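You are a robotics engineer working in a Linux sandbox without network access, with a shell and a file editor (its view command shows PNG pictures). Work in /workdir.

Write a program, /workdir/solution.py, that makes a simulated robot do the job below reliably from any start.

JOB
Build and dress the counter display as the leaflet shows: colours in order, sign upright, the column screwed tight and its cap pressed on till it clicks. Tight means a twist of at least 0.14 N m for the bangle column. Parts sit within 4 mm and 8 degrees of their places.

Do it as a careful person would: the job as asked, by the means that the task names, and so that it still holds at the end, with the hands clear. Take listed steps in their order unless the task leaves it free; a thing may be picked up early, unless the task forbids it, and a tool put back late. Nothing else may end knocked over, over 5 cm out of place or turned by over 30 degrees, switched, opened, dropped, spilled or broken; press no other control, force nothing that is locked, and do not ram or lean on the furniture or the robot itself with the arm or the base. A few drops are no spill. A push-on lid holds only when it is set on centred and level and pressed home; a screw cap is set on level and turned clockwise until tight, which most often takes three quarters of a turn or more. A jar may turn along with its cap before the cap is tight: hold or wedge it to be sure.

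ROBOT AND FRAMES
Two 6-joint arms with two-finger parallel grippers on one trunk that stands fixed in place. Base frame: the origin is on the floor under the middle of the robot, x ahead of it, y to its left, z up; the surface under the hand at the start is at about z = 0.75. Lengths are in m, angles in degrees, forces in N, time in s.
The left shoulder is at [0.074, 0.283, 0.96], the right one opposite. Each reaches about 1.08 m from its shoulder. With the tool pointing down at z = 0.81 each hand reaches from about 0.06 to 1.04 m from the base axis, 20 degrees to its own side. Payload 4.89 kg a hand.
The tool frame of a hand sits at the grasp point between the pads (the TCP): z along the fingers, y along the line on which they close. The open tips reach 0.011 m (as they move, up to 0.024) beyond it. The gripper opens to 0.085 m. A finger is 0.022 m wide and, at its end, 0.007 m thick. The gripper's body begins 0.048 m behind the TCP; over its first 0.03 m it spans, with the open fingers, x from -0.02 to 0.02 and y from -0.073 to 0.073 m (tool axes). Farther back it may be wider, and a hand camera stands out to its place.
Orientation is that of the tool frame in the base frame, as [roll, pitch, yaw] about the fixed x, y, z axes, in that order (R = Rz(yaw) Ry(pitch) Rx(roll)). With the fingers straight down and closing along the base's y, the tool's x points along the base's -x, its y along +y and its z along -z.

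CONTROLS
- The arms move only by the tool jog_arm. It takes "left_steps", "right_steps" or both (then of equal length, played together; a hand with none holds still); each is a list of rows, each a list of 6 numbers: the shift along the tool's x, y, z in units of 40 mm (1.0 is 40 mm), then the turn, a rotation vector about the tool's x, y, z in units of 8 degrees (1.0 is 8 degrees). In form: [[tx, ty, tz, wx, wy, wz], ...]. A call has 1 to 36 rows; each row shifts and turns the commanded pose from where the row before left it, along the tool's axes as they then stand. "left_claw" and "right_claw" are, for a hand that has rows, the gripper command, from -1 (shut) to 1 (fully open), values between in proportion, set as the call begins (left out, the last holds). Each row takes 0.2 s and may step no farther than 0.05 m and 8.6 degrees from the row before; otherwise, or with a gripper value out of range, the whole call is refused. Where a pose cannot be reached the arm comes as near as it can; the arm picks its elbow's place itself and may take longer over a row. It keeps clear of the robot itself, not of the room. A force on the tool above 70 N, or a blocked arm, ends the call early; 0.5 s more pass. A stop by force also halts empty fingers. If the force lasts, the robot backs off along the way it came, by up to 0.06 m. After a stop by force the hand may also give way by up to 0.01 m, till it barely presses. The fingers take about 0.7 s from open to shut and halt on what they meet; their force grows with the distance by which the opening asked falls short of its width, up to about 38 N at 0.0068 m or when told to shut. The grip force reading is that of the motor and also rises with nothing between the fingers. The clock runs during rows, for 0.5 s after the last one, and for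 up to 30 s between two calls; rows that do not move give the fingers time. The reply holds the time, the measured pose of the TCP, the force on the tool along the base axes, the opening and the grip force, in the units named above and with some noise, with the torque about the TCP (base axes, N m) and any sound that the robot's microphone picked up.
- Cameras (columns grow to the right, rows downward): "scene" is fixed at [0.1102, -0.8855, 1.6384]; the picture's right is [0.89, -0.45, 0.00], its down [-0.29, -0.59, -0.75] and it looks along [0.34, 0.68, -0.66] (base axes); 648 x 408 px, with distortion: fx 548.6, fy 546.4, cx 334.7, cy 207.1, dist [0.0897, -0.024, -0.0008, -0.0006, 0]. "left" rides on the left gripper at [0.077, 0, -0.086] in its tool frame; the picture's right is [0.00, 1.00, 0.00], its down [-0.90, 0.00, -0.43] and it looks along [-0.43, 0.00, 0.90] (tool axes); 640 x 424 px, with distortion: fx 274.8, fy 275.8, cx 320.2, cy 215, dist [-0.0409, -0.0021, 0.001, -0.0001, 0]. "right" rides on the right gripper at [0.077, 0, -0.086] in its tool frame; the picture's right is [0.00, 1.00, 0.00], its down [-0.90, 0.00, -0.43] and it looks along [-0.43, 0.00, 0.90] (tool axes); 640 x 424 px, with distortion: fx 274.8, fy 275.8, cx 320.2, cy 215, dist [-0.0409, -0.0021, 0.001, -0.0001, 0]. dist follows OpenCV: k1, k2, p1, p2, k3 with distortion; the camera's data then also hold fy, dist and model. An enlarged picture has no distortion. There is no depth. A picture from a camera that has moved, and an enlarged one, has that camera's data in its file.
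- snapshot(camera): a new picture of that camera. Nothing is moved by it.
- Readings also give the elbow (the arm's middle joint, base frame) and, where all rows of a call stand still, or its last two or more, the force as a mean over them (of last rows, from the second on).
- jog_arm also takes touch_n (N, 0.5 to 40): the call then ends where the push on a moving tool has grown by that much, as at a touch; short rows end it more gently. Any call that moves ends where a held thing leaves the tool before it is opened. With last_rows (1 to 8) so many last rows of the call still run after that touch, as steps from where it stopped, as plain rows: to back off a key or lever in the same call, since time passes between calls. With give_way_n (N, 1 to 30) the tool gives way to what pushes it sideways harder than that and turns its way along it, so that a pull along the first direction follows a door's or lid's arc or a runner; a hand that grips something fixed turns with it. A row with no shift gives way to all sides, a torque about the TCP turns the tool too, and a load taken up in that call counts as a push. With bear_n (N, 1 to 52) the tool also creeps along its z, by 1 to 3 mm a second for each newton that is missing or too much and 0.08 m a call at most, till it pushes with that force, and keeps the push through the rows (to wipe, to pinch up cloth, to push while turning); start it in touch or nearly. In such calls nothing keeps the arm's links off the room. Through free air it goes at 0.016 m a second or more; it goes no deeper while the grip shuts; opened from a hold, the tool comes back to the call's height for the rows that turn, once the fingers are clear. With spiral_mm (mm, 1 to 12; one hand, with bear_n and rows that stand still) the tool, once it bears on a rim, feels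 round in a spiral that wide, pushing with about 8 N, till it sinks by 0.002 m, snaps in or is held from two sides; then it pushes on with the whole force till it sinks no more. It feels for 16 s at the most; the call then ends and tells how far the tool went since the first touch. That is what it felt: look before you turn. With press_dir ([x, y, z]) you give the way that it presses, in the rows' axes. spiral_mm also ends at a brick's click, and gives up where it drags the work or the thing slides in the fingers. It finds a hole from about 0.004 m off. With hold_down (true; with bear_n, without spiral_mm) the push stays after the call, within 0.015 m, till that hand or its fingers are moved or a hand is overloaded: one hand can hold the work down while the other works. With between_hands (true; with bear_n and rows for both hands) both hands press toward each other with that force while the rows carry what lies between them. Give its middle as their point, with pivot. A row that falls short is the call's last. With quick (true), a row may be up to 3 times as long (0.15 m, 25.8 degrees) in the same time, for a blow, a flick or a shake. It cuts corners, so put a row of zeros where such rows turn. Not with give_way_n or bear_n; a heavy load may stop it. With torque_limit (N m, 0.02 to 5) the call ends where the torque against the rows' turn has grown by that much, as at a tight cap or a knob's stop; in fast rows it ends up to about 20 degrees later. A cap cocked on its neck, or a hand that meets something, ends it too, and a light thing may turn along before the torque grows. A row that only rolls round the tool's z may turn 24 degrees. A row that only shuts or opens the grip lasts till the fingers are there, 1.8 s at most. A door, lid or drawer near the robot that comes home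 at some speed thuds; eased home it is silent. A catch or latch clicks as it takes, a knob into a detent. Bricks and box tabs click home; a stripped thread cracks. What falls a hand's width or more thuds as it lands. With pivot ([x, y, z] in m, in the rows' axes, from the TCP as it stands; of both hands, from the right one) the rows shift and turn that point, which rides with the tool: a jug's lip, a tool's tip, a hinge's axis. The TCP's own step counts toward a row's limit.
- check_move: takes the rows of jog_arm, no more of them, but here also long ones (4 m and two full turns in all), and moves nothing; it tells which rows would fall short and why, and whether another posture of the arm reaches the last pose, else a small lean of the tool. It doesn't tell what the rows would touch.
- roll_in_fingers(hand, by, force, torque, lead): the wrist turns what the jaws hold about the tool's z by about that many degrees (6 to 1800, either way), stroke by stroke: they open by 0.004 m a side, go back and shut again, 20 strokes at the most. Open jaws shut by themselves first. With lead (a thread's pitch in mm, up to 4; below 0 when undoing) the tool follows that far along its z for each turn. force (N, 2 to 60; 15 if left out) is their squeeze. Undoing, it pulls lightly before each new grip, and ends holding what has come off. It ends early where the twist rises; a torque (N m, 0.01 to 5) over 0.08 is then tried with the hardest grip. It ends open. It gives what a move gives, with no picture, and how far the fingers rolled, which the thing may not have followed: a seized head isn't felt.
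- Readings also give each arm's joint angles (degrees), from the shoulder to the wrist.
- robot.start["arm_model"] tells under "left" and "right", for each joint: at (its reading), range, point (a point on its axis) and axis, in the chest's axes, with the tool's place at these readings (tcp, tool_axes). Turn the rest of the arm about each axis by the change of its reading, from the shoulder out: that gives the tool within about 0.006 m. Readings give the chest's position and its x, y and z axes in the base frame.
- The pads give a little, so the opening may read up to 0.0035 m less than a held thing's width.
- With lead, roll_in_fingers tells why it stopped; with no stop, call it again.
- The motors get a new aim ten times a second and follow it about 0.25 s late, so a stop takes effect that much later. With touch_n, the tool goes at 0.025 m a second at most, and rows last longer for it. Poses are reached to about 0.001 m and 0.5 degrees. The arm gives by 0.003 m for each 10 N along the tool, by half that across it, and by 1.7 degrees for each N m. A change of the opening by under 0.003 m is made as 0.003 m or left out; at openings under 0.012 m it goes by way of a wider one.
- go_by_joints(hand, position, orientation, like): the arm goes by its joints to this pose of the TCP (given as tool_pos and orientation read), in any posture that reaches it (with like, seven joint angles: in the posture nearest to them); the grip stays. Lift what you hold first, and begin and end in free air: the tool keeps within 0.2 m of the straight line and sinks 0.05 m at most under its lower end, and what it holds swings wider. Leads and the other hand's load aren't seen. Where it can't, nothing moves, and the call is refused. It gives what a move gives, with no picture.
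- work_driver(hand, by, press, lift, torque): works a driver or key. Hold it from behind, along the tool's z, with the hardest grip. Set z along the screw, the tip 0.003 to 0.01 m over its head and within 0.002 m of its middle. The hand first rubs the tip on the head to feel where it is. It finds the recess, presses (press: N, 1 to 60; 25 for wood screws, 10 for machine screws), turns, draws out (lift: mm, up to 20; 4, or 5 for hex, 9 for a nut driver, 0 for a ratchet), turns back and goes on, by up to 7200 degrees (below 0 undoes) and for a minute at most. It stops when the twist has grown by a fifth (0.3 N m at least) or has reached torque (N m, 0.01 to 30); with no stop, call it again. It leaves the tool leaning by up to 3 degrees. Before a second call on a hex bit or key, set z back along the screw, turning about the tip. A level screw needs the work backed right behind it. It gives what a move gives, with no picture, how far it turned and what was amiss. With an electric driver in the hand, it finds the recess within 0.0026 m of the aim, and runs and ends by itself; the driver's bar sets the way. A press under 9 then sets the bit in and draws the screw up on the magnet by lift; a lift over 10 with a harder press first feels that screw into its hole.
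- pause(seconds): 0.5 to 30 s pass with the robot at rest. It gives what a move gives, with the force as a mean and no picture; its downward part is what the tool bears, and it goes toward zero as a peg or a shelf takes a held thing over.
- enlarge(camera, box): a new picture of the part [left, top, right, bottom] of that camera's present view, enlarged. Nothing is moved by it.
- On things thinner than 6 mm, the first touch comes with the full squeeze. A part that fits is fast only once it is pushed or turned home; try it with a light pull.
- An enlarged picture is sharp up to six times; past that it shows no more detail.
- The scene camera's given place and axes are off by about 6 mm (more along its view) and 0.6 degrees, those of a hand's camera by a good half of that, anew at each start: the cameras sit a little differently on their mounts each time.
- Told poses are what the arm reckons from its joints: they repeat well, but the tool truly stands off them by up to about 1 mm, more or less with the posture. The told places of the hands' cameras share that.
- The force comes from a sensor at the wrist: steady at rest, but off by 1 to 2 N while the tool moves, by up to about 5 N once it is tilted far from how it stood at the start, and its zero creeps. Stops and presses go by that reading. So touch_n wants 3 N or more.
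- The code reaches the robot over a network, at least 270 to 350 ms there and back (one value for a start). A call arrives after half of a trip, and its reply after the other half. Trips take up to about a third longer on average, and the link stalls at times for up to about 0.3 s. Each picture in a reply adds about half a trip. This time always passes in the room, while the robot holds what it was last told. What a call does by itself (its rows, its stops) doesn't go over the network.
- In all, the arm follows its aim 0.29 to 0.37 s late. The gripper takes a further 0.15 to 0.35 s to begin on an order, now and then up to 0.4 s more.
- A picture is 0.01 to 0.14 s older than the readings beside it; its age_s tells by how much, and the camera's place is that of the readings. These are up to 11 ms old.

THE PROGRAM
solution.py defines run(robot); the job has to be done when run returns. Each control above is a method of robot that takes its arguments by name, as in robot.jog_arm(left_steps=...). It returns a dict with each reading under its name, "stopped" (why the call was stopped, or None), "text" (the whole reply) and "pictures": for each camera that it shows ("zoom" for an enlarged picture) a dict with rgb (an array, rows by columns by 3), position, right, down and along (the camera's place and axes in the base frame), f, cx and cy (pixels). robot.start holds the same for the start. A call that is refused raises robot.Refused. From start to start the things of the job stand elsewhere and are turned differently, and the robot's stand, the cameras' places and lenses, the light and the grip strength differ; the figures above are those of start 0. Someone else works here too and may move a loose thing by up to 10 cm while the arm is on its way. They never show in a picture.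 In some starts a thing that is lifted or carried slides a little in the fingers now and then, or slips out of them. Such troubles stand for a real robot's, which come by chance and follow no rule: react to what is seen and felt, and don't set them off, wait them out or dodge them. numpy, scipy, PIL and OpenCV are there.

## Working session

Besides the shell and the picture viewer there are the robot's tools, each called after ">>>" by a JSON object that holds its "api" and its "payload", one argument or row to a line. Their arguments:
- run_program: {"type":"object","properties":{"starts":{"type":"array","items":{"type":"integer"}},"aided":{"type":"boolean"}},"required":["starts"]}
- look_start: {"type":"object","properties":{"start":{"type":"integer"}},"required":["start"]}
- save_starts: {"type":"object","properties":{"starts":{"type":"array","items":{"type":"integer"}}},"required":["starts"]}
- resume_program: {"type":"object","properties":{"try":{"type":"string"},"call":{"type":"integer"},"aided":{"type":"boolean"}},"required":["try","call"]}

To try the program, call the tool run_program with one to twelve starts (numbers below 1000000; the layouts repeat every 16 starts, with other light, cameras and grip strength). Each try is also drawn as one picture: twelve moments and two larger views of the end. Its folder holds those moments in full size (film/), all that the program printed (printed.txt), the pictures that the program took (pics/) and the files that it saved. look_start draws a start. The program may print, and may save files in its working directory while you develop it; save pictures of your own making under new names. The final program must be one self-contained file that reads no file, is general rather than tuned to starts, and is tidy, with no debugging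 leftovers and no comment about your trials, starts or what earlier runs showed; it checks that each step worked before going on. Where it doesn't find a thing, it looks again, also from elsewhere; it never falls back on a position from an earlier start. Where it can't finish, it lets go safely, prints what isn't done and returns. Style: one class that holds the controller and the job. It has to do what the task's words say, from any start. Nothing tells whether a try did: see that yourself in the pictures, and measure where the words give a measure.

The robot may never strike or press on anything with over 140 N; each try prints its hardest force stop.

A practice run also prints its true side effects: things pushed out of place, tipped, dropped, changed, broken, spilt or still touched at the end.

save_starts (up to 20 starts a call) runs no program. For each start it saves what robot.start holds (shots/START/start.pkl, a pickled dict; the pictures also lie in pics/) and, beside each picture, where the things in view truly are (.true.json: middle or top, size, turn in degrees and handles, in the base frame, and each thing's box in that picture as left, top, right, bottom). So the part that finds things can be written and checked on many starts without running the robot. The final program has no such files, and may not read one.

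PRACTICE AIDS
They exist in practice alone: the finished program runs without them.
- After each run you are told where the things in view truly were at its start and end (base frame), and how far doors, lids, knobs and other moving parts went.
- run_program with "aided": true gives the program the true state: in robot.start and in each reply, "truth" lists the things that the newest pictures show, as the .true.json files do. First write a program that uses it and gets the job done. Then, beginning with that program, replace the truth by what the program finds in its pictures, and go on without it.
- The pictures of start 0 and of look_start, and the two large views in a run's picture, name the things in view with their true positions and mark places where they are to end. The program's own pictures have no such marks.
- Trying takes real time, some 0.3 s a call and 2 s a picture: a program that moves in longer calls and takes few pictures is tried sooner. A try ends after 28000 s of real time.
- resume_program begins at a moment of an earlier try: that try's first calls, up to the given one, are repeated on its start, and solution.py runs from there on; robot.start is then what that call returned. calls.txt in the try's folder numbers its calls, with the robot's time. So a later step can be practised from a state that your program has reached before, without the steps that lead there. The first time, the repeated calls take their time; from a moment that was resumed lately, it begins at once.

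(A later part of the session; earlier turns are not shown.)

View /workdir/runs/027_start16/film.png

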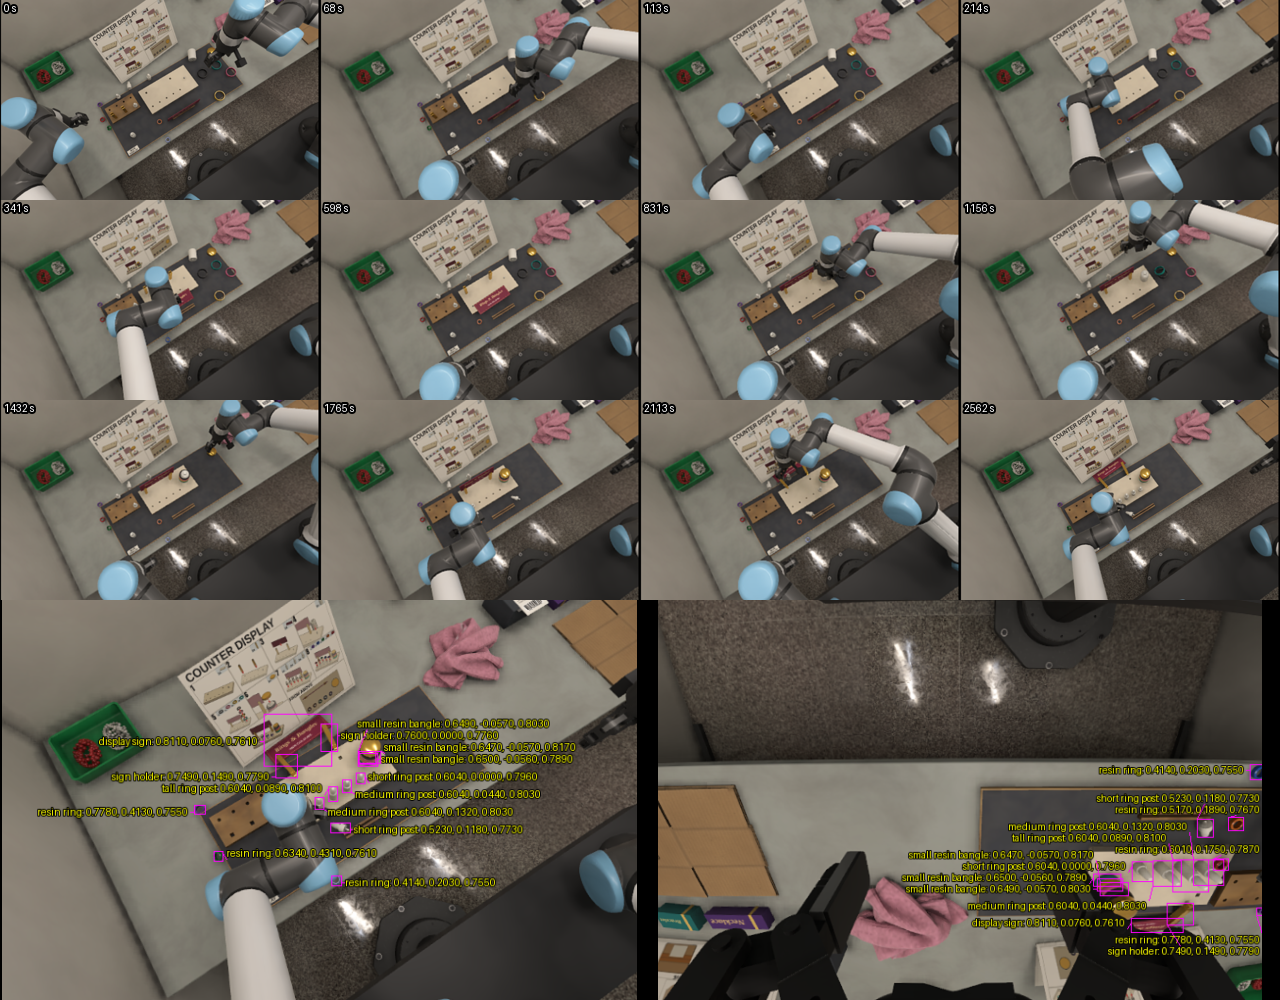

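```bash
cd /workdir; wc -l src/*.py; cat src/00_head.py src/10_class.py src/20_move.py
```

```text
  404 src/00_head.py
   23 src/10_class.py
  165 src/20_move.py
  263 src/30_see.py
  184 src/40_find.py
   86 src/50_survey.py
  150 src/60_plan.py
  371 src/70_handle.py
   80 src/80_job.py
 1726 total
"""Builds and dresses the counter display that the leaflet shows.

The hand cameras are calibrated on the holes of the display's base. Every part is then found by
fitting its outline to the edges in several pictures, gripped where the hand has room, measured
again in the fingers, set in its place by feel and looked at once more.
"""
import functools
import itertools
from types import SimpleNamespace as Record

import cv2
import numpy as np
from scipy import ndimage
from scipy.optimize import least_squares
from scipy.spatial.transform import Rotation

MM = 0.001
UP = np.array([0.0, 0.0, 1.0])
SIDE = {"left": 1, "right": -1}

# How far the hand keeps from a part before and after a grip, and how far the arm gives for each newton.
STAND_OFF = 0.045
ARM_GIVE = 0.00042

# The maps that are drawn from a picture are kept as whole numbers of this step.
GRAIN = np.float32(0.0002)

# The hand camera's nominal mount in the tool frame; the axes are right, down and along.
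CAMERA_AT = np.array([0.077, 0.0, -0.086])
CAMERA_AXES = np.array([[0.0, -0.9022, -0.4313], [1.0, 0.0, 0.0], [0.0, -0.4313, 0.9022]])

# Places on the display, from the middle of the top face of its base.
POST_HOLES = np.array([[-40, y, 0] for y in (125, 81, 37, -7, -51)]) * MM
HOLDER_HOLES = np.array([[45, 115, 0], [45, -41, 0]]) * MM
HOLES = np.vstack([POST_HOLES, HOLDER_HOLES])
STUD = np.array([5, -107, 0]) * MM
BASE_TOP = 0.782
TABLE_TOP = 0.75

# Places on the work board, from the same point.
RACK_HOLES = np.array([[x, y, -6] for x, ys in ((15, (201, 260, 320)), (70, (201, 244, 287, 330))) for y in ys]) * MM
SIGN_STAND = np.array([-150, 0, -20]) * MM
BENCH = np.array([[-250, 300], [-520, 520]]) * MM
WALLS = np.array([540, 635]) * MM

# What the leaflet shows: bangles from the bottom up, posts and rings from left to right.
BANGLES = ("teal", "yellow", "pink", "black")
POSTS = ("short post", "medium post", "tall post", "medium post", "short post")
RINGS = ("red", "orange", "green", "blue", "purple")
HUES = {"red": -2, "orange": 25, "gold": 41, "yellow": 46, "green": 134, "teal": 175, "blue": 223,
        "purple": 268, "pink": -15, "wine": -12}
LIKE_WOOD = ("orange", "gold", "yellow")

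# The mat's red, green and blue, where the top of the base has a brightness of one.
MAT_COLOUR = np.array([0.337, 0.344, 0.358])

# The kinds and colours to look for, those that are hardest to mistake first.
STOCK = [(("bangle",), colour) for colour in BANGLES] + [(("ring",), colour) for colour in RINGS] + [
    (("cap",), "gold"), (("sign",), "wine"), (("holder",), "gold"), (("column",), "white"), (POSTS, "white")]

# The shifts with which a part is set down again when it has landed on the rim of its hole.
HOPS = np.array([(0, 0, 0)] + [(radius * np.cos(way), radius * np.sin(way), 0) for radius, first in ((0.9, 0), (1.6, 30))
                               for way in np.radians(first + np.array([0, 120, 240, 60, 180, 300]))]) * MM

# The twist, in N m, to which the column is screwed; it has to reach 0.14.
TIGHT = 0.22

# How well a fitted part has to agree with the pictures.
POSSIBLE, LIKELY, SURE = 0.28, 0.42, 0.6


def family(kind):
    """The kinds of part that may be taken for this one."""
    return POSTS if kind in POSTS else (kind,)


def other_hand(hand):
    return "left" if hand == "right" else "right"


def nearer_hand(point):
    return "left" if point[1] > 0 else "right"


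def unit(vector):
    vector = np.asarray(vector, float)
    return vector / (np.linalg.norm(vector, axis=-1, keepdims=True) + 1e-12)


def turn(vector):
    """The rotation matrix of a rotation vector."""
    return cv2.Rodrigues(np.asarray(vector, float))[0]


def turn_vector(matrix):
    return Rotation.from_matrix(matrix).as_rotvec()


def about_z(degrees):
    return turn([0.0, 0.0, np.radians(degrees)])


def swing(start, end):
    """The shortest rotation vector that takes one direction to another."""
    normal = np.cross(start, end)
    if np.linalg.norm(normal) < 1e-9:
        normal = np.cross(start, [0.6, 0.8, 0.0]) * 1e-9
    return unit(normal * 1e3) * np.arctan2(np.linalg.norm(normal), np.dot(start, end))


def angle(a, b):
    return np.degrees(np.arccos(np.clip(unit(a) @ unit(b), -1, 1)))


def facing(yaw, pitch=0.0):
    """Tool axes for fingers that point down; the camera looks towards yaw, a pitch lowers its view."""
    return about_z(yaw) @ turn([0.0, np.radians(pitch), 0.0]) @ np.diag([-1.0, 1.0, -1.0])


def posed(at, axes):
    return Record(at=np.array(at, float), axes=axes)


def shifted(pose, vector):
    return posed(pose.at + vector, pose.axes)


def outward(frame, points):
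    """Points given in a frame, as they lie outside it."""
    return frame.at + points @ frame.axes.T


def inward(frame, points):
    """Points given outside a frame, as they lie in it."""
    return (points - frame.at) @ frame.axes


def compose(frame, pose):
    return posed(outward(frame, pose.at), frame.axes @ pose.axes)


def inverse(pose):
    return posed(inward(pose, np.zeros(3)), pose.axes.T)


def apart(one, other):
    """The distance and the angle between two poses."""
    return np.linalg.norm(one.at - other.at), np.degrees(np.linalg.norm(turn_vector(one.axes.T @ other.axes)))


def glide(start, end, step, degrees=8.0, long_way=False):
    """Evenly spaced poses on a straight way; the roll about the tool's z may go the long way round."""
    lean = swing(start.axes[:, 2], end.axes[:, 2])
    rest = (turn(lean) @ start.axes).T @ end.axes
    roll = np.degrees(np.arctan2(rest[1, 0], rest[0, 0]))
    roll -= long_way * np.copysign(360, roll)
    rows = max(np.linalg.norm(end.at - start.at) / step, np.hypot(np.degrees(np.linalg.norm(lean)), roll) / degrees)
    shares = np.linspace(0, 1, int(rows) + 2)[1:]
    return [posed(start.at + t * (end.at - start.at), turn(t * lean) @ start.axes @ about_z(t * roll)) for t in shares]


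def tip_reach(opening):
    """How far the finger tips stand beyond the TCP."""
    return np.sqrt(0.0575**2 - (opening / 2 - 0.0057) ** 2) - 0.033


def make_shape(edges, distance, skin, **facts):
    """A shape from its edges, each a point, a direction and the normals of the two faces that meet there."""
    edges = np.array(edges).transpose(1, 0, 2).copy()
    faces = np.concatenate([edges[2:], (edges[2:] * edges[0]).sum(2, keepdims=True)], 2)
    core = np.random.default_rng(0).uniform(skin.min(0), skin.max(0), (1500, 3))
    return Record(edges=edges, faces=faces, distance=distance, skin=skin, size=np.ptp(skin, axis=0),
                  core=core[distance(core) < -0.001][:120], **facts)


def lathe(profile, bore=0.0, chamfer=0.0):
    """A turned shape about its middle from (height, radius) pairs in mm, with a chamfered bore right through."""
    z, r = np.array(profile, float).T * MM
    z, bore, chamfer = z - z[-1] / 2, bore * MM, chamfer * MM
    wall = [(z[-1] - chamfer, bore), (z[0] + chamfer, bore)] if bore else []
    loop = np.array([(z[0], bore + chamfer), *zip(z, r), (z[-1], bore + chamfer), *wall])
    steps = np.roll(loop, -1, 0) - loop
    normals = unit(np.c_[-steps[:, 1], steps[:, 0]])
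    sides = 64

    def radial(a):
        return np.array([np.cos(a), np.sin(a), 0.0])

    def normal(k, a):
        return normals[k, 0] * UP + normals[k, 1] * radial(a)

    edges = []
    for k, (corner, step) in enumerate(zip(loop, steps)):
        if corner[1] > 0:
            count = int(np.clip(2 * np.pi * corner[1] / 0.002, 12, 72))
            edges += [(corner[0] * UP + corner[1] * radial(a), radial(a + np.pi / 2), normal(k - 1, a), normal(k, a))
                      for a in np.arange(count) * 2 * np.pi / count]
        if abs(step[0]) > 0 and corner[1] > 0:
            count = max(1, round(np.linalg.norm(step) / 0.002))
            for a, t in itertools.product(np.arange(sides) * 2 * np.pi / sides, (np.arange(count) + 0.5) / count):
                at = corner + t * step
                edges.append((at[0] * UP + at[1] * radial(a), unit(step[0] * UP + step[1] * radial(a)),
                              normal(k, a - np.pi / sides), normal(k, a + np.pi / sides)))
    heights = z + np.arange(len(z)) * 1e-9

    def distance(points):
        out = np.hypot(points[..., 0], points[..., 1])
        across = out - np.interp(points[..., 2], heights, r)
        if bore:
            across = np.maximum(across, bore - out + np.maximum(np.abs(points[..., 2]) - z[-1] + chamfer, 0))
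        along = np.abs(points[..., 2]) - z[-1]
        return np.hypot(np.maximum(across, 0), np.maximum(along, 0)) + np.minimum(np.maximum(across, along), 0)

    skin = np.array([h * UP + out * radial(a) for h, out in zip(z, r) for a in np.arange(16) * np.pi / 8])
    return make_shape(edges, distance, skin, turned=True, creased=False)


def blocks(*extents, creased=False):
    """A shape made of boxes, each given as (x0, x1, y0, y1, z0, z1) in mm."""
    bounds = np.array(extents, float).reshape(-1, 3, 2) * MM
    middles, halves = bounds.mean(2), (bounds[..., 1] - bounds[..., 0]) / 2

    def distance(points):
        out = np.abs(points[..., None, :] - middles) - halves
        return (np.linalg.norm(np.maximum(out, 0), axis=-1) + np.minimum(out.max(-1), 0)).min(-1)

    edges, axes = [], np.eye(3)
    for middle, half in zip(middles, halves):
        for k, a, b in itertools.product(range(3), (-1, 1), (-1, 1)):
            one, two = a * axes[k - 1], b * axes[k - 2]
            count = int(np.clip(half[k] / 0.001, 1, 40))
            for t in (np.arange(count) + 0.5) / count * 2 - 1:
                at = middle + half * (one + two + t * axes[k])
                if distance(at + 0.0004 * np.array([one - two, two - one])).min() > 0:
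                    edges.append((at, axes[k], one, two))
    return make_shape(edges, distance, np.array(edges)[::3, 0], turned=False, creased=creased, bounds=bounds)


def post(length):
    neck = length - 26
    return lathe([(0, 2.5), (2, 4), (12, 4), (12, 11.5), (neck - 1, 11.5), (neck, 10.5), (neck, 8),
                  (neck + 10, 8), (neck + 16, 7.1), (neck + 22, 6), (length, 3.2)])


SHAPES = {
    "holder": blocks((-4, 4, -4, 4, -48, -36), (-7, 7, -7, 7, -36, 24), (-7, -2, -7, 7, 24, 48), (2, 7, -7, 7, 24, 48),
                     creased=True),
    "sign": blocks((-1.3, 1.3, -99.7, 99.7, -32.3, 32.3)),
    "column": lathe([(0, 22.5), (56, 22.5), (59.5, 20.2), (59.5, 7.7), (66.5, 7.7), (68, 6.5)]),
    "bangle": lathe([(0, 27.1), (1.9, 28.5), (12.1, 28.5), (14, 27.1)], bore=24, chamfer=1.15),
    "cap": lathe([(0, 26.8), (10.5, 26.8), (14, 20), (17, 10), (18, 0.5)]),
    "short post": post(52),
    "medium post": post(66),
    "tall post": post(80),
    "ring": lathe([(0, 11.1), (1.7, 13), (8.3, 13), (10, 11.1)], bore=9, chamfer=1.05),
    "base": blocks((-75, 75, -150, 150, -20, 0), (1, 9, -111, -103, 0, 12)),
    "board": blocks((-200, 120, -370, 370, -32, -20), (-5, 90, 183, 350, -20, -6),
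                    (-159.5, -153.5, -70, 70, -20, -10), (-146.5, -140.5, -70, 70, -20, -10)),
    "leaflet": blocks((-1, 1, -215, 215, -160, 160)),
}


def leaflet_steps():
    """The leaflet's steps: each part's kind and colour, and the place of its middle on the base."""
    lengths = [SHAPES[kind].size[2] for kind in POSTS]
    steps = [("holder", "gold", hole + UP * 0.036) for hole in HOLDER_HOLES]
    steps += [("sign", "wine", HOLDER_HOLES.mean(0) + UP * 0.0945), ("column", "white", STUD + UP * 0.034)]
    steps += [("bangle", colour, STUD + UP * (0.007 + 0.014 * k)) for k, colour in enumerate(BANGLES)]
    steps += [("cap", "gold", STUD + UP * 0.069)]
    steps += [(POSTS[k], "white", POST_HOLES[k] + UP * (lengths[k] / 2 - 0.012)) for k in (0, 4, 1, 3, 2)]
    steps += [("ring", colour, POST_HOLES[k] + UP * (lengths[k] - 0.033)) for k, colour in enumerate(RINGS)]
    return [Record(kind=kind, colour=colour, place=posed(at, np.eye(3)), part=None, to_fasten=kind in ("column", "cap"))
            for kind, colour, at in steps]


def attitudes(tilts, step=0, spins=(0,), span=360):
    """Axes for each tilt from upright, towards all sides in steps of so many degrees."""
    return [about_z(yaw) @ turn([0.0, np.radians(tilt), 0.0]) @ about_z(spin)
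            for tilt in tilts for yaw in (range(0, span, step) if tilt % 180 else [0]) for spin in spins]


# How each kind of thing may rest: a rough choice for a sweep of the bench, and a fine one.
RESTS = {
    "holder": (attitudes([0], 0, (0, 45, 90, 135)) + attitudes([90], 15, span=180),
               attitudes([0], 0, range(0, 180, 15)) + attitudes([80, 90, 100], 10, (0, 90))),
    "sign": (attitudes([0], 0, range(0, 180, 6)) + attitudes([90], 6, span=180, spins=(180,)),
             attitudes([0], 0, range(0, 180, 3)) + attitudes([90], 3, span=180) + attitudes([22, 45, 62, 77], 4)),
    "column": (attitudes([0]) + attitudes([90], 20, span=180), attitudes([0, 75, 90, 105, 180], 12)),
    "bangle": (attitudes([0]) + attitudes([20], 90), attitudes([0, 12, 24], 30) + attitudes([90], 15, span=180)),
    "cap": (attitudes([0]) + attitudes([20], 90), attitudes([0, 12, 24, 180], 30)),
    "ring": (attitudes([0]) + attitudes([42], 90) + attitudes([90], 45, span=180), attitudes([0, 22, 45, 68, 90], 30)),
    "leaflet": [about_z(yaw) @ turn([0.0, np.radians(30), 0.0]) for yaw in np.arange(-15, 16, 1.5)],
    **{kind: (attitudes([0, 90] if kind == "medium post" else [0], 22), attitudes([0, 57, 75, 90, 110], 15))
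       for kind in POSTS},
}


def handling(width, band, cover, lean, entry, drops, bite=2):
    """How a kind of part is handled, from sizes in mm.

    The pads close to the width on a band of its axis and should cover so much of it. To be set in its place,
    the part is lowered by the entry, with the hand no more than the lean (in degrees) off its axis; past the
    bite it has surely gone in. It may be let go at any of the drops above its seat.
    """
    return Record(width=width * MM, band=np.array(band) * MM, cover=cover * MM, lean=lean, entry=entry * MM,
                  drops=np.array(drops) * MM, bite=bite * MM)


HANDLING = {
    "holder": handling(14, (-36, 48), 28, 60, 12, [0]),
    "sign": handling(3, (-32, 32), 28, 0, 22, [0], bite=16),
    "column": handling(45, (-34, 22), 18, 0, 12, [0]),
    "bangle": handling(57, (-5, 5), 6, 0, 68, [3, 10]),
    "cap": handling(53.6, (-9, 1.5), 6, 0, 9, [0]),
    "short post": handling(23, (-14, -1), 10, 60, 12, [0, 5]),
    "medium post": handling(23, (-21, 6), 18, 60, 12, [0, 5]),
    "tall post": handling(23, (-28, 13), 24, 60, 12, [0, 5]),
    "ring": handling(26, (-3.5, 3.5), 4, 45, 26, [1, 10]),
}


def hand_boxes(opening):
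    """The gripper as boxes in the tool frame: middles, axes and half sizes."""
    gap, tip = opening / 2, tip_reach(opening)
    knuckle = np.array([gap + 0.0075, tip - 0.0445])
    heel = knuckle + [0.018, -0.0065]
    crank_angle = 0.58 - np.arcsin((gap - 0.0057) / 0.0575)
    crank = np.array([0.0306, -0.0835]) + 0.0317 * np.array([np.cos(crank_angle), np.sin(crank_angle)])
    links = [((gap + 0.0035, tip - 0.034), (gap + 0.0035, tip - 0.0035), 0.0035, 0.011),
             ((gap + 0.01, tip - 0.04), (gap + 0.01, tip - 0.01), 0.0035, 0.008),
             (knuckle, heel, 0.006, 0.0135), (heel, crank, 0.006, 0.012),
             ((0.0132, -0.0775), knuckle, 0.0055, 0.0195), ((0.0306, -0.0835), crank, 0.006, 0.01)]
    boxes = []
    for (start, end, thick, wide), side in itertools.product(links, (1, -1)):
        start, end = (np.array([0.0, side * y, z]) for y, z in (start, end))
        along = unit(end - start)
        boxes.append(((start + end) / 2, np.c_[[1, 0, 0], np.cross(along, [1, 0, 0]), along],
                      (wide, thick, np.linalg.norm(end - start) / 2 + thick)))
    for middle, half in (((0, 0, -0.076), (0.017, 0.028, 0.028)), ((0, 0, -0.085), (0.017, 0.042, 0.018)),
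                         ((0, 0, -0.17), (0.038, 0.038, 0.07)), ((-0.044, 0, -0.103), (0.013, 0.018, 0.02)),
                         ((0.082, 0, -0.102), (0.02, 0.017, 0.018))):
        boxes.append((middle, np.eye(3), half))
    return tuple(np.array(item, float) for item in zip(*boxes))


@functools.cache
def hand_skin(millimetres):
    """Points all over the gripper at an opening, in the tool frame."""
    middles, axes, halves = hand_boxes(millimetres * MM)
    skin = []
    for middle, turned, half in zip(middles, axes, halves):
        spacing = 0.007 if middle[2] > -0.05 else 0.012
        grid = np.stack(np.meshgrid(*(np.linspace(-h, h, int(2 * h / spacing) + 2) for h in half)), -1).reshape(-1, 3)
        skin.append(middle + grid[np.isclose(np.abs(grid), half).any(1)] @ turned.T)
    skin = np.vstack(skin)
    inside = (np.abs(np.einsum("pbi,bij->pbj", skin[:, None] - middles, axes)) < halves - 0.0005).all(2).any(1)
    return skin[~inside]


@functools.cache
def grips(kind):
    """The ways to hold a part, the firmest first, each as the part's pose in the tool frame."""
    shape, how = SHAPES[kind], HANDLING[kind]
    tip, band, fingers = tip_reach(how.width), np.linspace(*how.band, 60), hand_skin(round(how.width / MM) + 3)
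    heights = np.linspace(*how.band, 8 if np.ptp(how.band) < 0.03 else 14)
    spots = np.array([(0, 3), (0, 7), (0, 10), (3.5, 3), (-3.5, 3), (7, 3), (-7, 3)]) * MM
    found = []
    for lean, (across, back), height in itertools.product(range(-120, 121, 15), spots, heights):
        axes = turn([0.0, np.radians(180 + lean), 0.0])
        middle = np.array([across, 0, tip - back]) - height * axes[:, 2]
        x, _, z = (middle + band[:, None] * axes[:, 2]).T
        hold = np.clip(np.min([0.011 - np.abs(x), tip - z, z - tip + 0.0375], 0) / 0.006, 0, 1)
        cover = hold.mean() * np.ptp(band) / how.cover
        if cover < 0.2 or (lean == 0 and (across or back > 0.004)):
            continue
        cost = 2.5 * max(0, 1 - cover) + abs(lean) / 60 + abs(hold @ band / hold.sum()) / 0.08 + abs(across) / 0.03
        for spin in (0, 90) if kind == "holder" else (90,) if kind == "sign" else (0,):
            grip = Record(at=middle, axes=axes @ about_z(spin), width=how.width, lean=abs(lean), cost=cost)
            if shape.distance(inward(grip, fingers)).min() > 0.001:
                found.append(grip)
    return sorted(found, key=lambda grip: grip.cost)


def edge_grips():
    """The ways to hold the sign by its long edges, with the finger tips half way down them and its middle left free."""
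    width, axes = SHAPES["sign"].size[2], np.roll(np.eye(3), 1, 1)
    return [Record(at=np.array([along * MM, 0, tip_reach(width) + 0.0003]), axes=about_z(spin) @ axes, width=width,
                   cost=abs(along) / 50) for along in (50, -50, 70, -70) for spin in (0, 180)]


def crowding(room):
    """The cost of having little room."""
    return 2.5 * max(0, 1 - room / 0.009) ** 2


@functools.cache
def likenesses(kind):
    """The turns of a part that leave it the same."""
    spins = [about_z(spin) for spin in range(0, 360, 15 if SHAPES[kind].turned else 180)]
    return spins + [spin @ turn([0.0, np.pi, 0.0]) for spin in spins if kind in ("ring", "bangle")]


def backed(tool, distance):
    return shifted(tool, -distance * tool.axes[:, 2])
class DisplayBuilder:
    """The controller and the job."""

    def __init__(self, robot):
        self.robot = robot
        self.readings = dict(robot.start)
        self.arms = {hand: {key: np.array(value) for key, value in robot.start["arm_model"][hand].items()} for hand in SIDE}
        self.chest = posed(robot.start["chest position"], np.array(robot.start["chest axes"]).T)
        self.mount = {hand: np.zeros(6) for hand in SIDE}
        self.offset = {hand: np.zeros(3) for hand in SIDE}
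        self.frames = {hand: Record(size=np.array(picture["rgb"].shape[1::-1]), focus=picture["f"],
                                    middle=np.array([picture["cx"], picture["cy"]]))
                       for hand, picture in robot.start["pictures"].items()}
        self.white = {}
        self.aim = {hand: self.pose(hand) for hand in SIDE}
        self.active = None
        self.base = self.board = self.leaflet = None
        self.parts = []
        self.held = None
        self.steps = leaflet_steps()
        self.shunned = []
        self.clicked = self.disturbed = False

    # ------------------------------------------------------------------ the arms

    def pose(self, hand):
        """Where the TCP is and the tool's axes."""
        axes = Rotation.from_euler("xyz", self.readings[hand + "_orientation"], degrees=True).as_matrix()
        return posed(np.array(self.readings[hand + "_tool_pos"]) + self.offset[hand], axes)

    def opening(self, hand):
        return self.readings[hand + "_opening"]

    def kinematics(self, hand, joints):
        """The tool's pose at these joint angles, and the direction of each joint's axis with a point on it."""
        arm, frame = self.arms[hand], self.chest
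        axes, points = np.empty((2, len(joints), 3))
        for k, (axis, point, change) in enumerate(zip(arm["axis"], arm["point"], np.radians(joints - arm["at"]))):
            axes[k], points[k] = frame.axes @ axis, outward(frame, point)
            turned = frame.axes @ turn(axis * change)
            frame = posed(points[k] - turned @ point, turned)
        return compose(frame, posed(arm["tcp"], arm["tool_axes"].T)), axes, points

    def joints_for(self, hand, goal, joints):
        """The joint angles near the given ones that reach a pose, with points on the arm; None if there are none."""
        for _ in range(25):
            tool, axes, points = self.kinematics(hand, joints)
            miss = np.r_[goal.at - tool.at, cv2.Rodrigues(goal.axes @ tool.axes.T)[0].ravel()]
            if np.linalg.norm(miss) < 0.001:
                return joints, np.vstack([points[4:], np.linspace(points[3], points[4], 5)[:-1]])
            jacobian = np.hstack([np.cross(axes, tool.at - points), axes]).T
            step = np.degrees(jacobian.T @ np.linalg.solve(jacobian @ jacobian.T + 1e-4 * np.eye(6), miss))
            joints = joints + step * min(1, 25 / np.abs(step).max())
        return None, None

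    def posture_is_easy(self, hand, joints, wrist):
        """Whether the joints keep off their stops, the elbow is bent, and the wrist is clear of the trunk and the other arm."""
        low, high = self.arms[hand]["range"].T
        shoulder = self.arms[other_hand(hand)]["point"][1]
        return (np.all(np.abs(joints - (low + high) / 2) <= np.maximum((high - low) / 2 - 5, 0.1))
                and joints[3] > 14 and 20 < joints[5] < 160 and wrist[1, 1] * SIDE[hand] > -0.15
                and np.hypot(*wrist.T[:2]).min() > 0.15 and np.linalg.norm(inward(self.chest, wrist) - shoulder, axis=1).min() > 0.28)

    def reaches(self, hand, poses, joints=None):
        """Whether the arm can follow these poses with room to spare, from the given joint angles or from anywhere."""
        free, links = joints is None, []
        joints = self.arms[hand]["at"] if free else joints
        for pose in poses:
            joints, points = self.joints_for(hand, pose, joints)
            if joints is not None and free and not links:
                joints = np.r_[joints[:-1], (joints[-1] + 180) % 360 - 180]
            if joints is None or not self.posture_is_easy(hand, joints, points[:3]):
                return False
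            links.append(points)
        return min(self.room(np.vstack(links), reach=0.08)) > 0.068

    def room(self, points, skip=None, reach=0.03):
        """How far points keep from the ground, and from everything else; beyond the reach it is not worked out."""
        floor, room = points[:, 2].min() - TABLE_TOP, reach
        if self.board is None:
            return floor, room
        room = min(room, (WALLS - inward(self.board, points)[:, :2].max(0)).min())
        low = points[points[:, 2] < BASE_TOP + 0.012 + reach]
        for thing in (self.board, self.base):
            floor = thing.shape.distance(inward(thing, low)).min(initial=floor)
        middle, half = (points.max(0) + points.min(0)) / 2, np.ptp(points, axis=0) / 2
        for thing in self.parts + [self.leaflet] * (self.leaflet is not None):
            extent = np.abs(thing.axes) @ thing.shape.size / 2 + reach
            if thing is not skip and np.all(np.abs(thing.at - middle) < half + extent):
                near = points[np.all(np.abs(points - thing.at) < extent, 1)]
                room = thing.shape.distance(inward(thing, near)).min(initial=room)
        return floor, room

    def hand_points(self, poses, opening, load=None):
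        """Points on the gripper, and on what it holds, in all these poses."""
        skin = hand_skin(round(min(opening, 0.085) / MM))
        if load is not None:
            skin = np.vstack([skin, outward(load, load.part.shape.skin)])
        return np.vstack([outward(pose, skin) for pose in poses])

    def drive(self, hand, poses, opening=None, **options):
        """Takes a hand through poses, one to a row, and returns the last reply."""
        rows, last = [], self.aim[hand]
        for pose in poses:
            rows.append(np.r_[inward(last, pose.at) / 0.04, np.degrees(turn_vector(last.axes.T @ pose.axes)) / 8].tolist())
            last = pose
        grip = {} if opening is None else {hand + "_claw": float(np.clip(opening / 0.0425 - 1, -1, 1))}
        for first in range(0, len(rows), 36):
            reply = self.robot.jog_arm(**{hand + "_steps": rows[first:first + 36]}, **grip, **options)
            self.readings.update(reply)
            self.clicked |= "heard: snap" in reply["text"]
            if reply["stopped"]:
                break
        distance, degrees = apart(last, self.pose(hand))
        self.aim[hand] = self.pose(hand) if reply["stopped"] or distance > 0.002 or degrees > 1 else last
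        return reply

    def bear(self, hand, poses, force, **options):
        """Goes through poses while pushing down with a force, then takes the push off again."""
        reply = self.drive(hand, poses, bear_n=force, press_dir=(-UP @ self.aim[hand].axes).tolist(), **options)
        if not reply["stopped"]:
            self.aim[hand] = shifted(self.pose(hand), -UP * force * ARM_GIVE)
            self.move(hand, self.pose(hand), 0.004)
        return reply

    def move(self, hand, goal, step=0.02, **options):
        """Moves in a straight line and comes to rest."""
        return self.drive(hand, glide(self.aim[hand], goal, step) + [goal] * 2, **options)

    def set_fingers(self, hand, opening):
        self.drive(hand, [self.aim[hand]] * 3, opening)

    def ways(self, hand, goal, opening):
        """The corners of ways to a pose: low ones first, then with the fingers turned down, then through open space."""
        start, hub = self.aim[hand], posed([0.5, 0.15 * SIDE[hand], 1.0], facing(0))

        def raised(pose, level, plumb):
            pose = posed(pose.at, turn(swing(pose.axes[:, 2], -UP) * plumb) @ pose.axes)
            return shifted(pose, UP * max(0, level - self.hand_points([pose], opening, self.held)[:, 2].min()))

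        if np.linalg.norm(goal.at - start.at) < 0.06:
            yield [start, goal]
        for by, levels in (([], (0.865, 0.9, 0.93, 0.98, 1.05)), ([hub], (0.865, 0.95))):
            for (first, last), level in itertools.product(((0, 0), (1, 0), (0, 1), (1, 1)), levels):
                yield [start, raised(start, level, first), *by, raised(goal, level, last), goal]

    def route(self, hand, goal, opening):
        """A way to a pose that keeps clear of everything, as low as is safe, or None."""
        joints = np.array(self.readings[hand + "_joint angles"], float)
        load, skip = self.held, self.held and self.held.part
        least = min(0.016, *self.room(self.hand_points([self.aim[hand], goal], opening, load), skip)) - 0.002
        for corners in self.ways(hand, goal, opening):
            legs = list(itertools.pairwise(corners))
            for long in [None] + [k for k in range(1, len(legs) - 1) if apart(*legs[k])[1] > 1]:
                poses, dense = [], []
                for k, (one, other) in enumerate(legs):
                    if apart(one, other) > (0.0005, 0.1):
                        poses += glide(one, other, 0.03 if load else 0.045, long_way=k == long) + [other]
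                        dense += glide(one, other, 0.012, long_way=k == long)
                if not poses or (self.reaches(hand, poses, joints)
                                 and min(self.room(self.hand_points(dense, opening, load), skip)) >= least):
                    return poses + [goal]
        return None

    def travel(self, hand, goal, opening=None):
        """Takes a hand to a pose in free air, and tells whether it got there."""
        self.take_turn(hand)
        poses = self.route(hand, goal, max(opening or 0, self.opening(hand)))
        if poses is None:
            return False
        reply = self.drive(hand, poses, opening)
        distance, degrees = apart(goal, self.pose(hand))
        if not reply["stopped"] and (0.002 < distance < 0.02 or 1 < degrees < 6):
            reply = self.move(hand, goal)
        distance, degrees = apart(goal, self.pose(hand))
        return not reply["stopped"] and distance < 0.004 and degrees < 2

    def take_turn(self, hand):
        """Parks the other arm before this one begins to work."""
        if self.active != hand:
            self.park(other_hand(hand))
            self.active = hand

    def park(self, hand):
        poses = self.route(hand, posed([0.35, 0.36 * SIDE[hand], 1.1], facing(0)), 0.085)
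        if poses is None or self.drive(hand, poses, 0.085)["stopped"]:
            raise RuntimeError(f"the {hand} arm cannot get out of the way")
```

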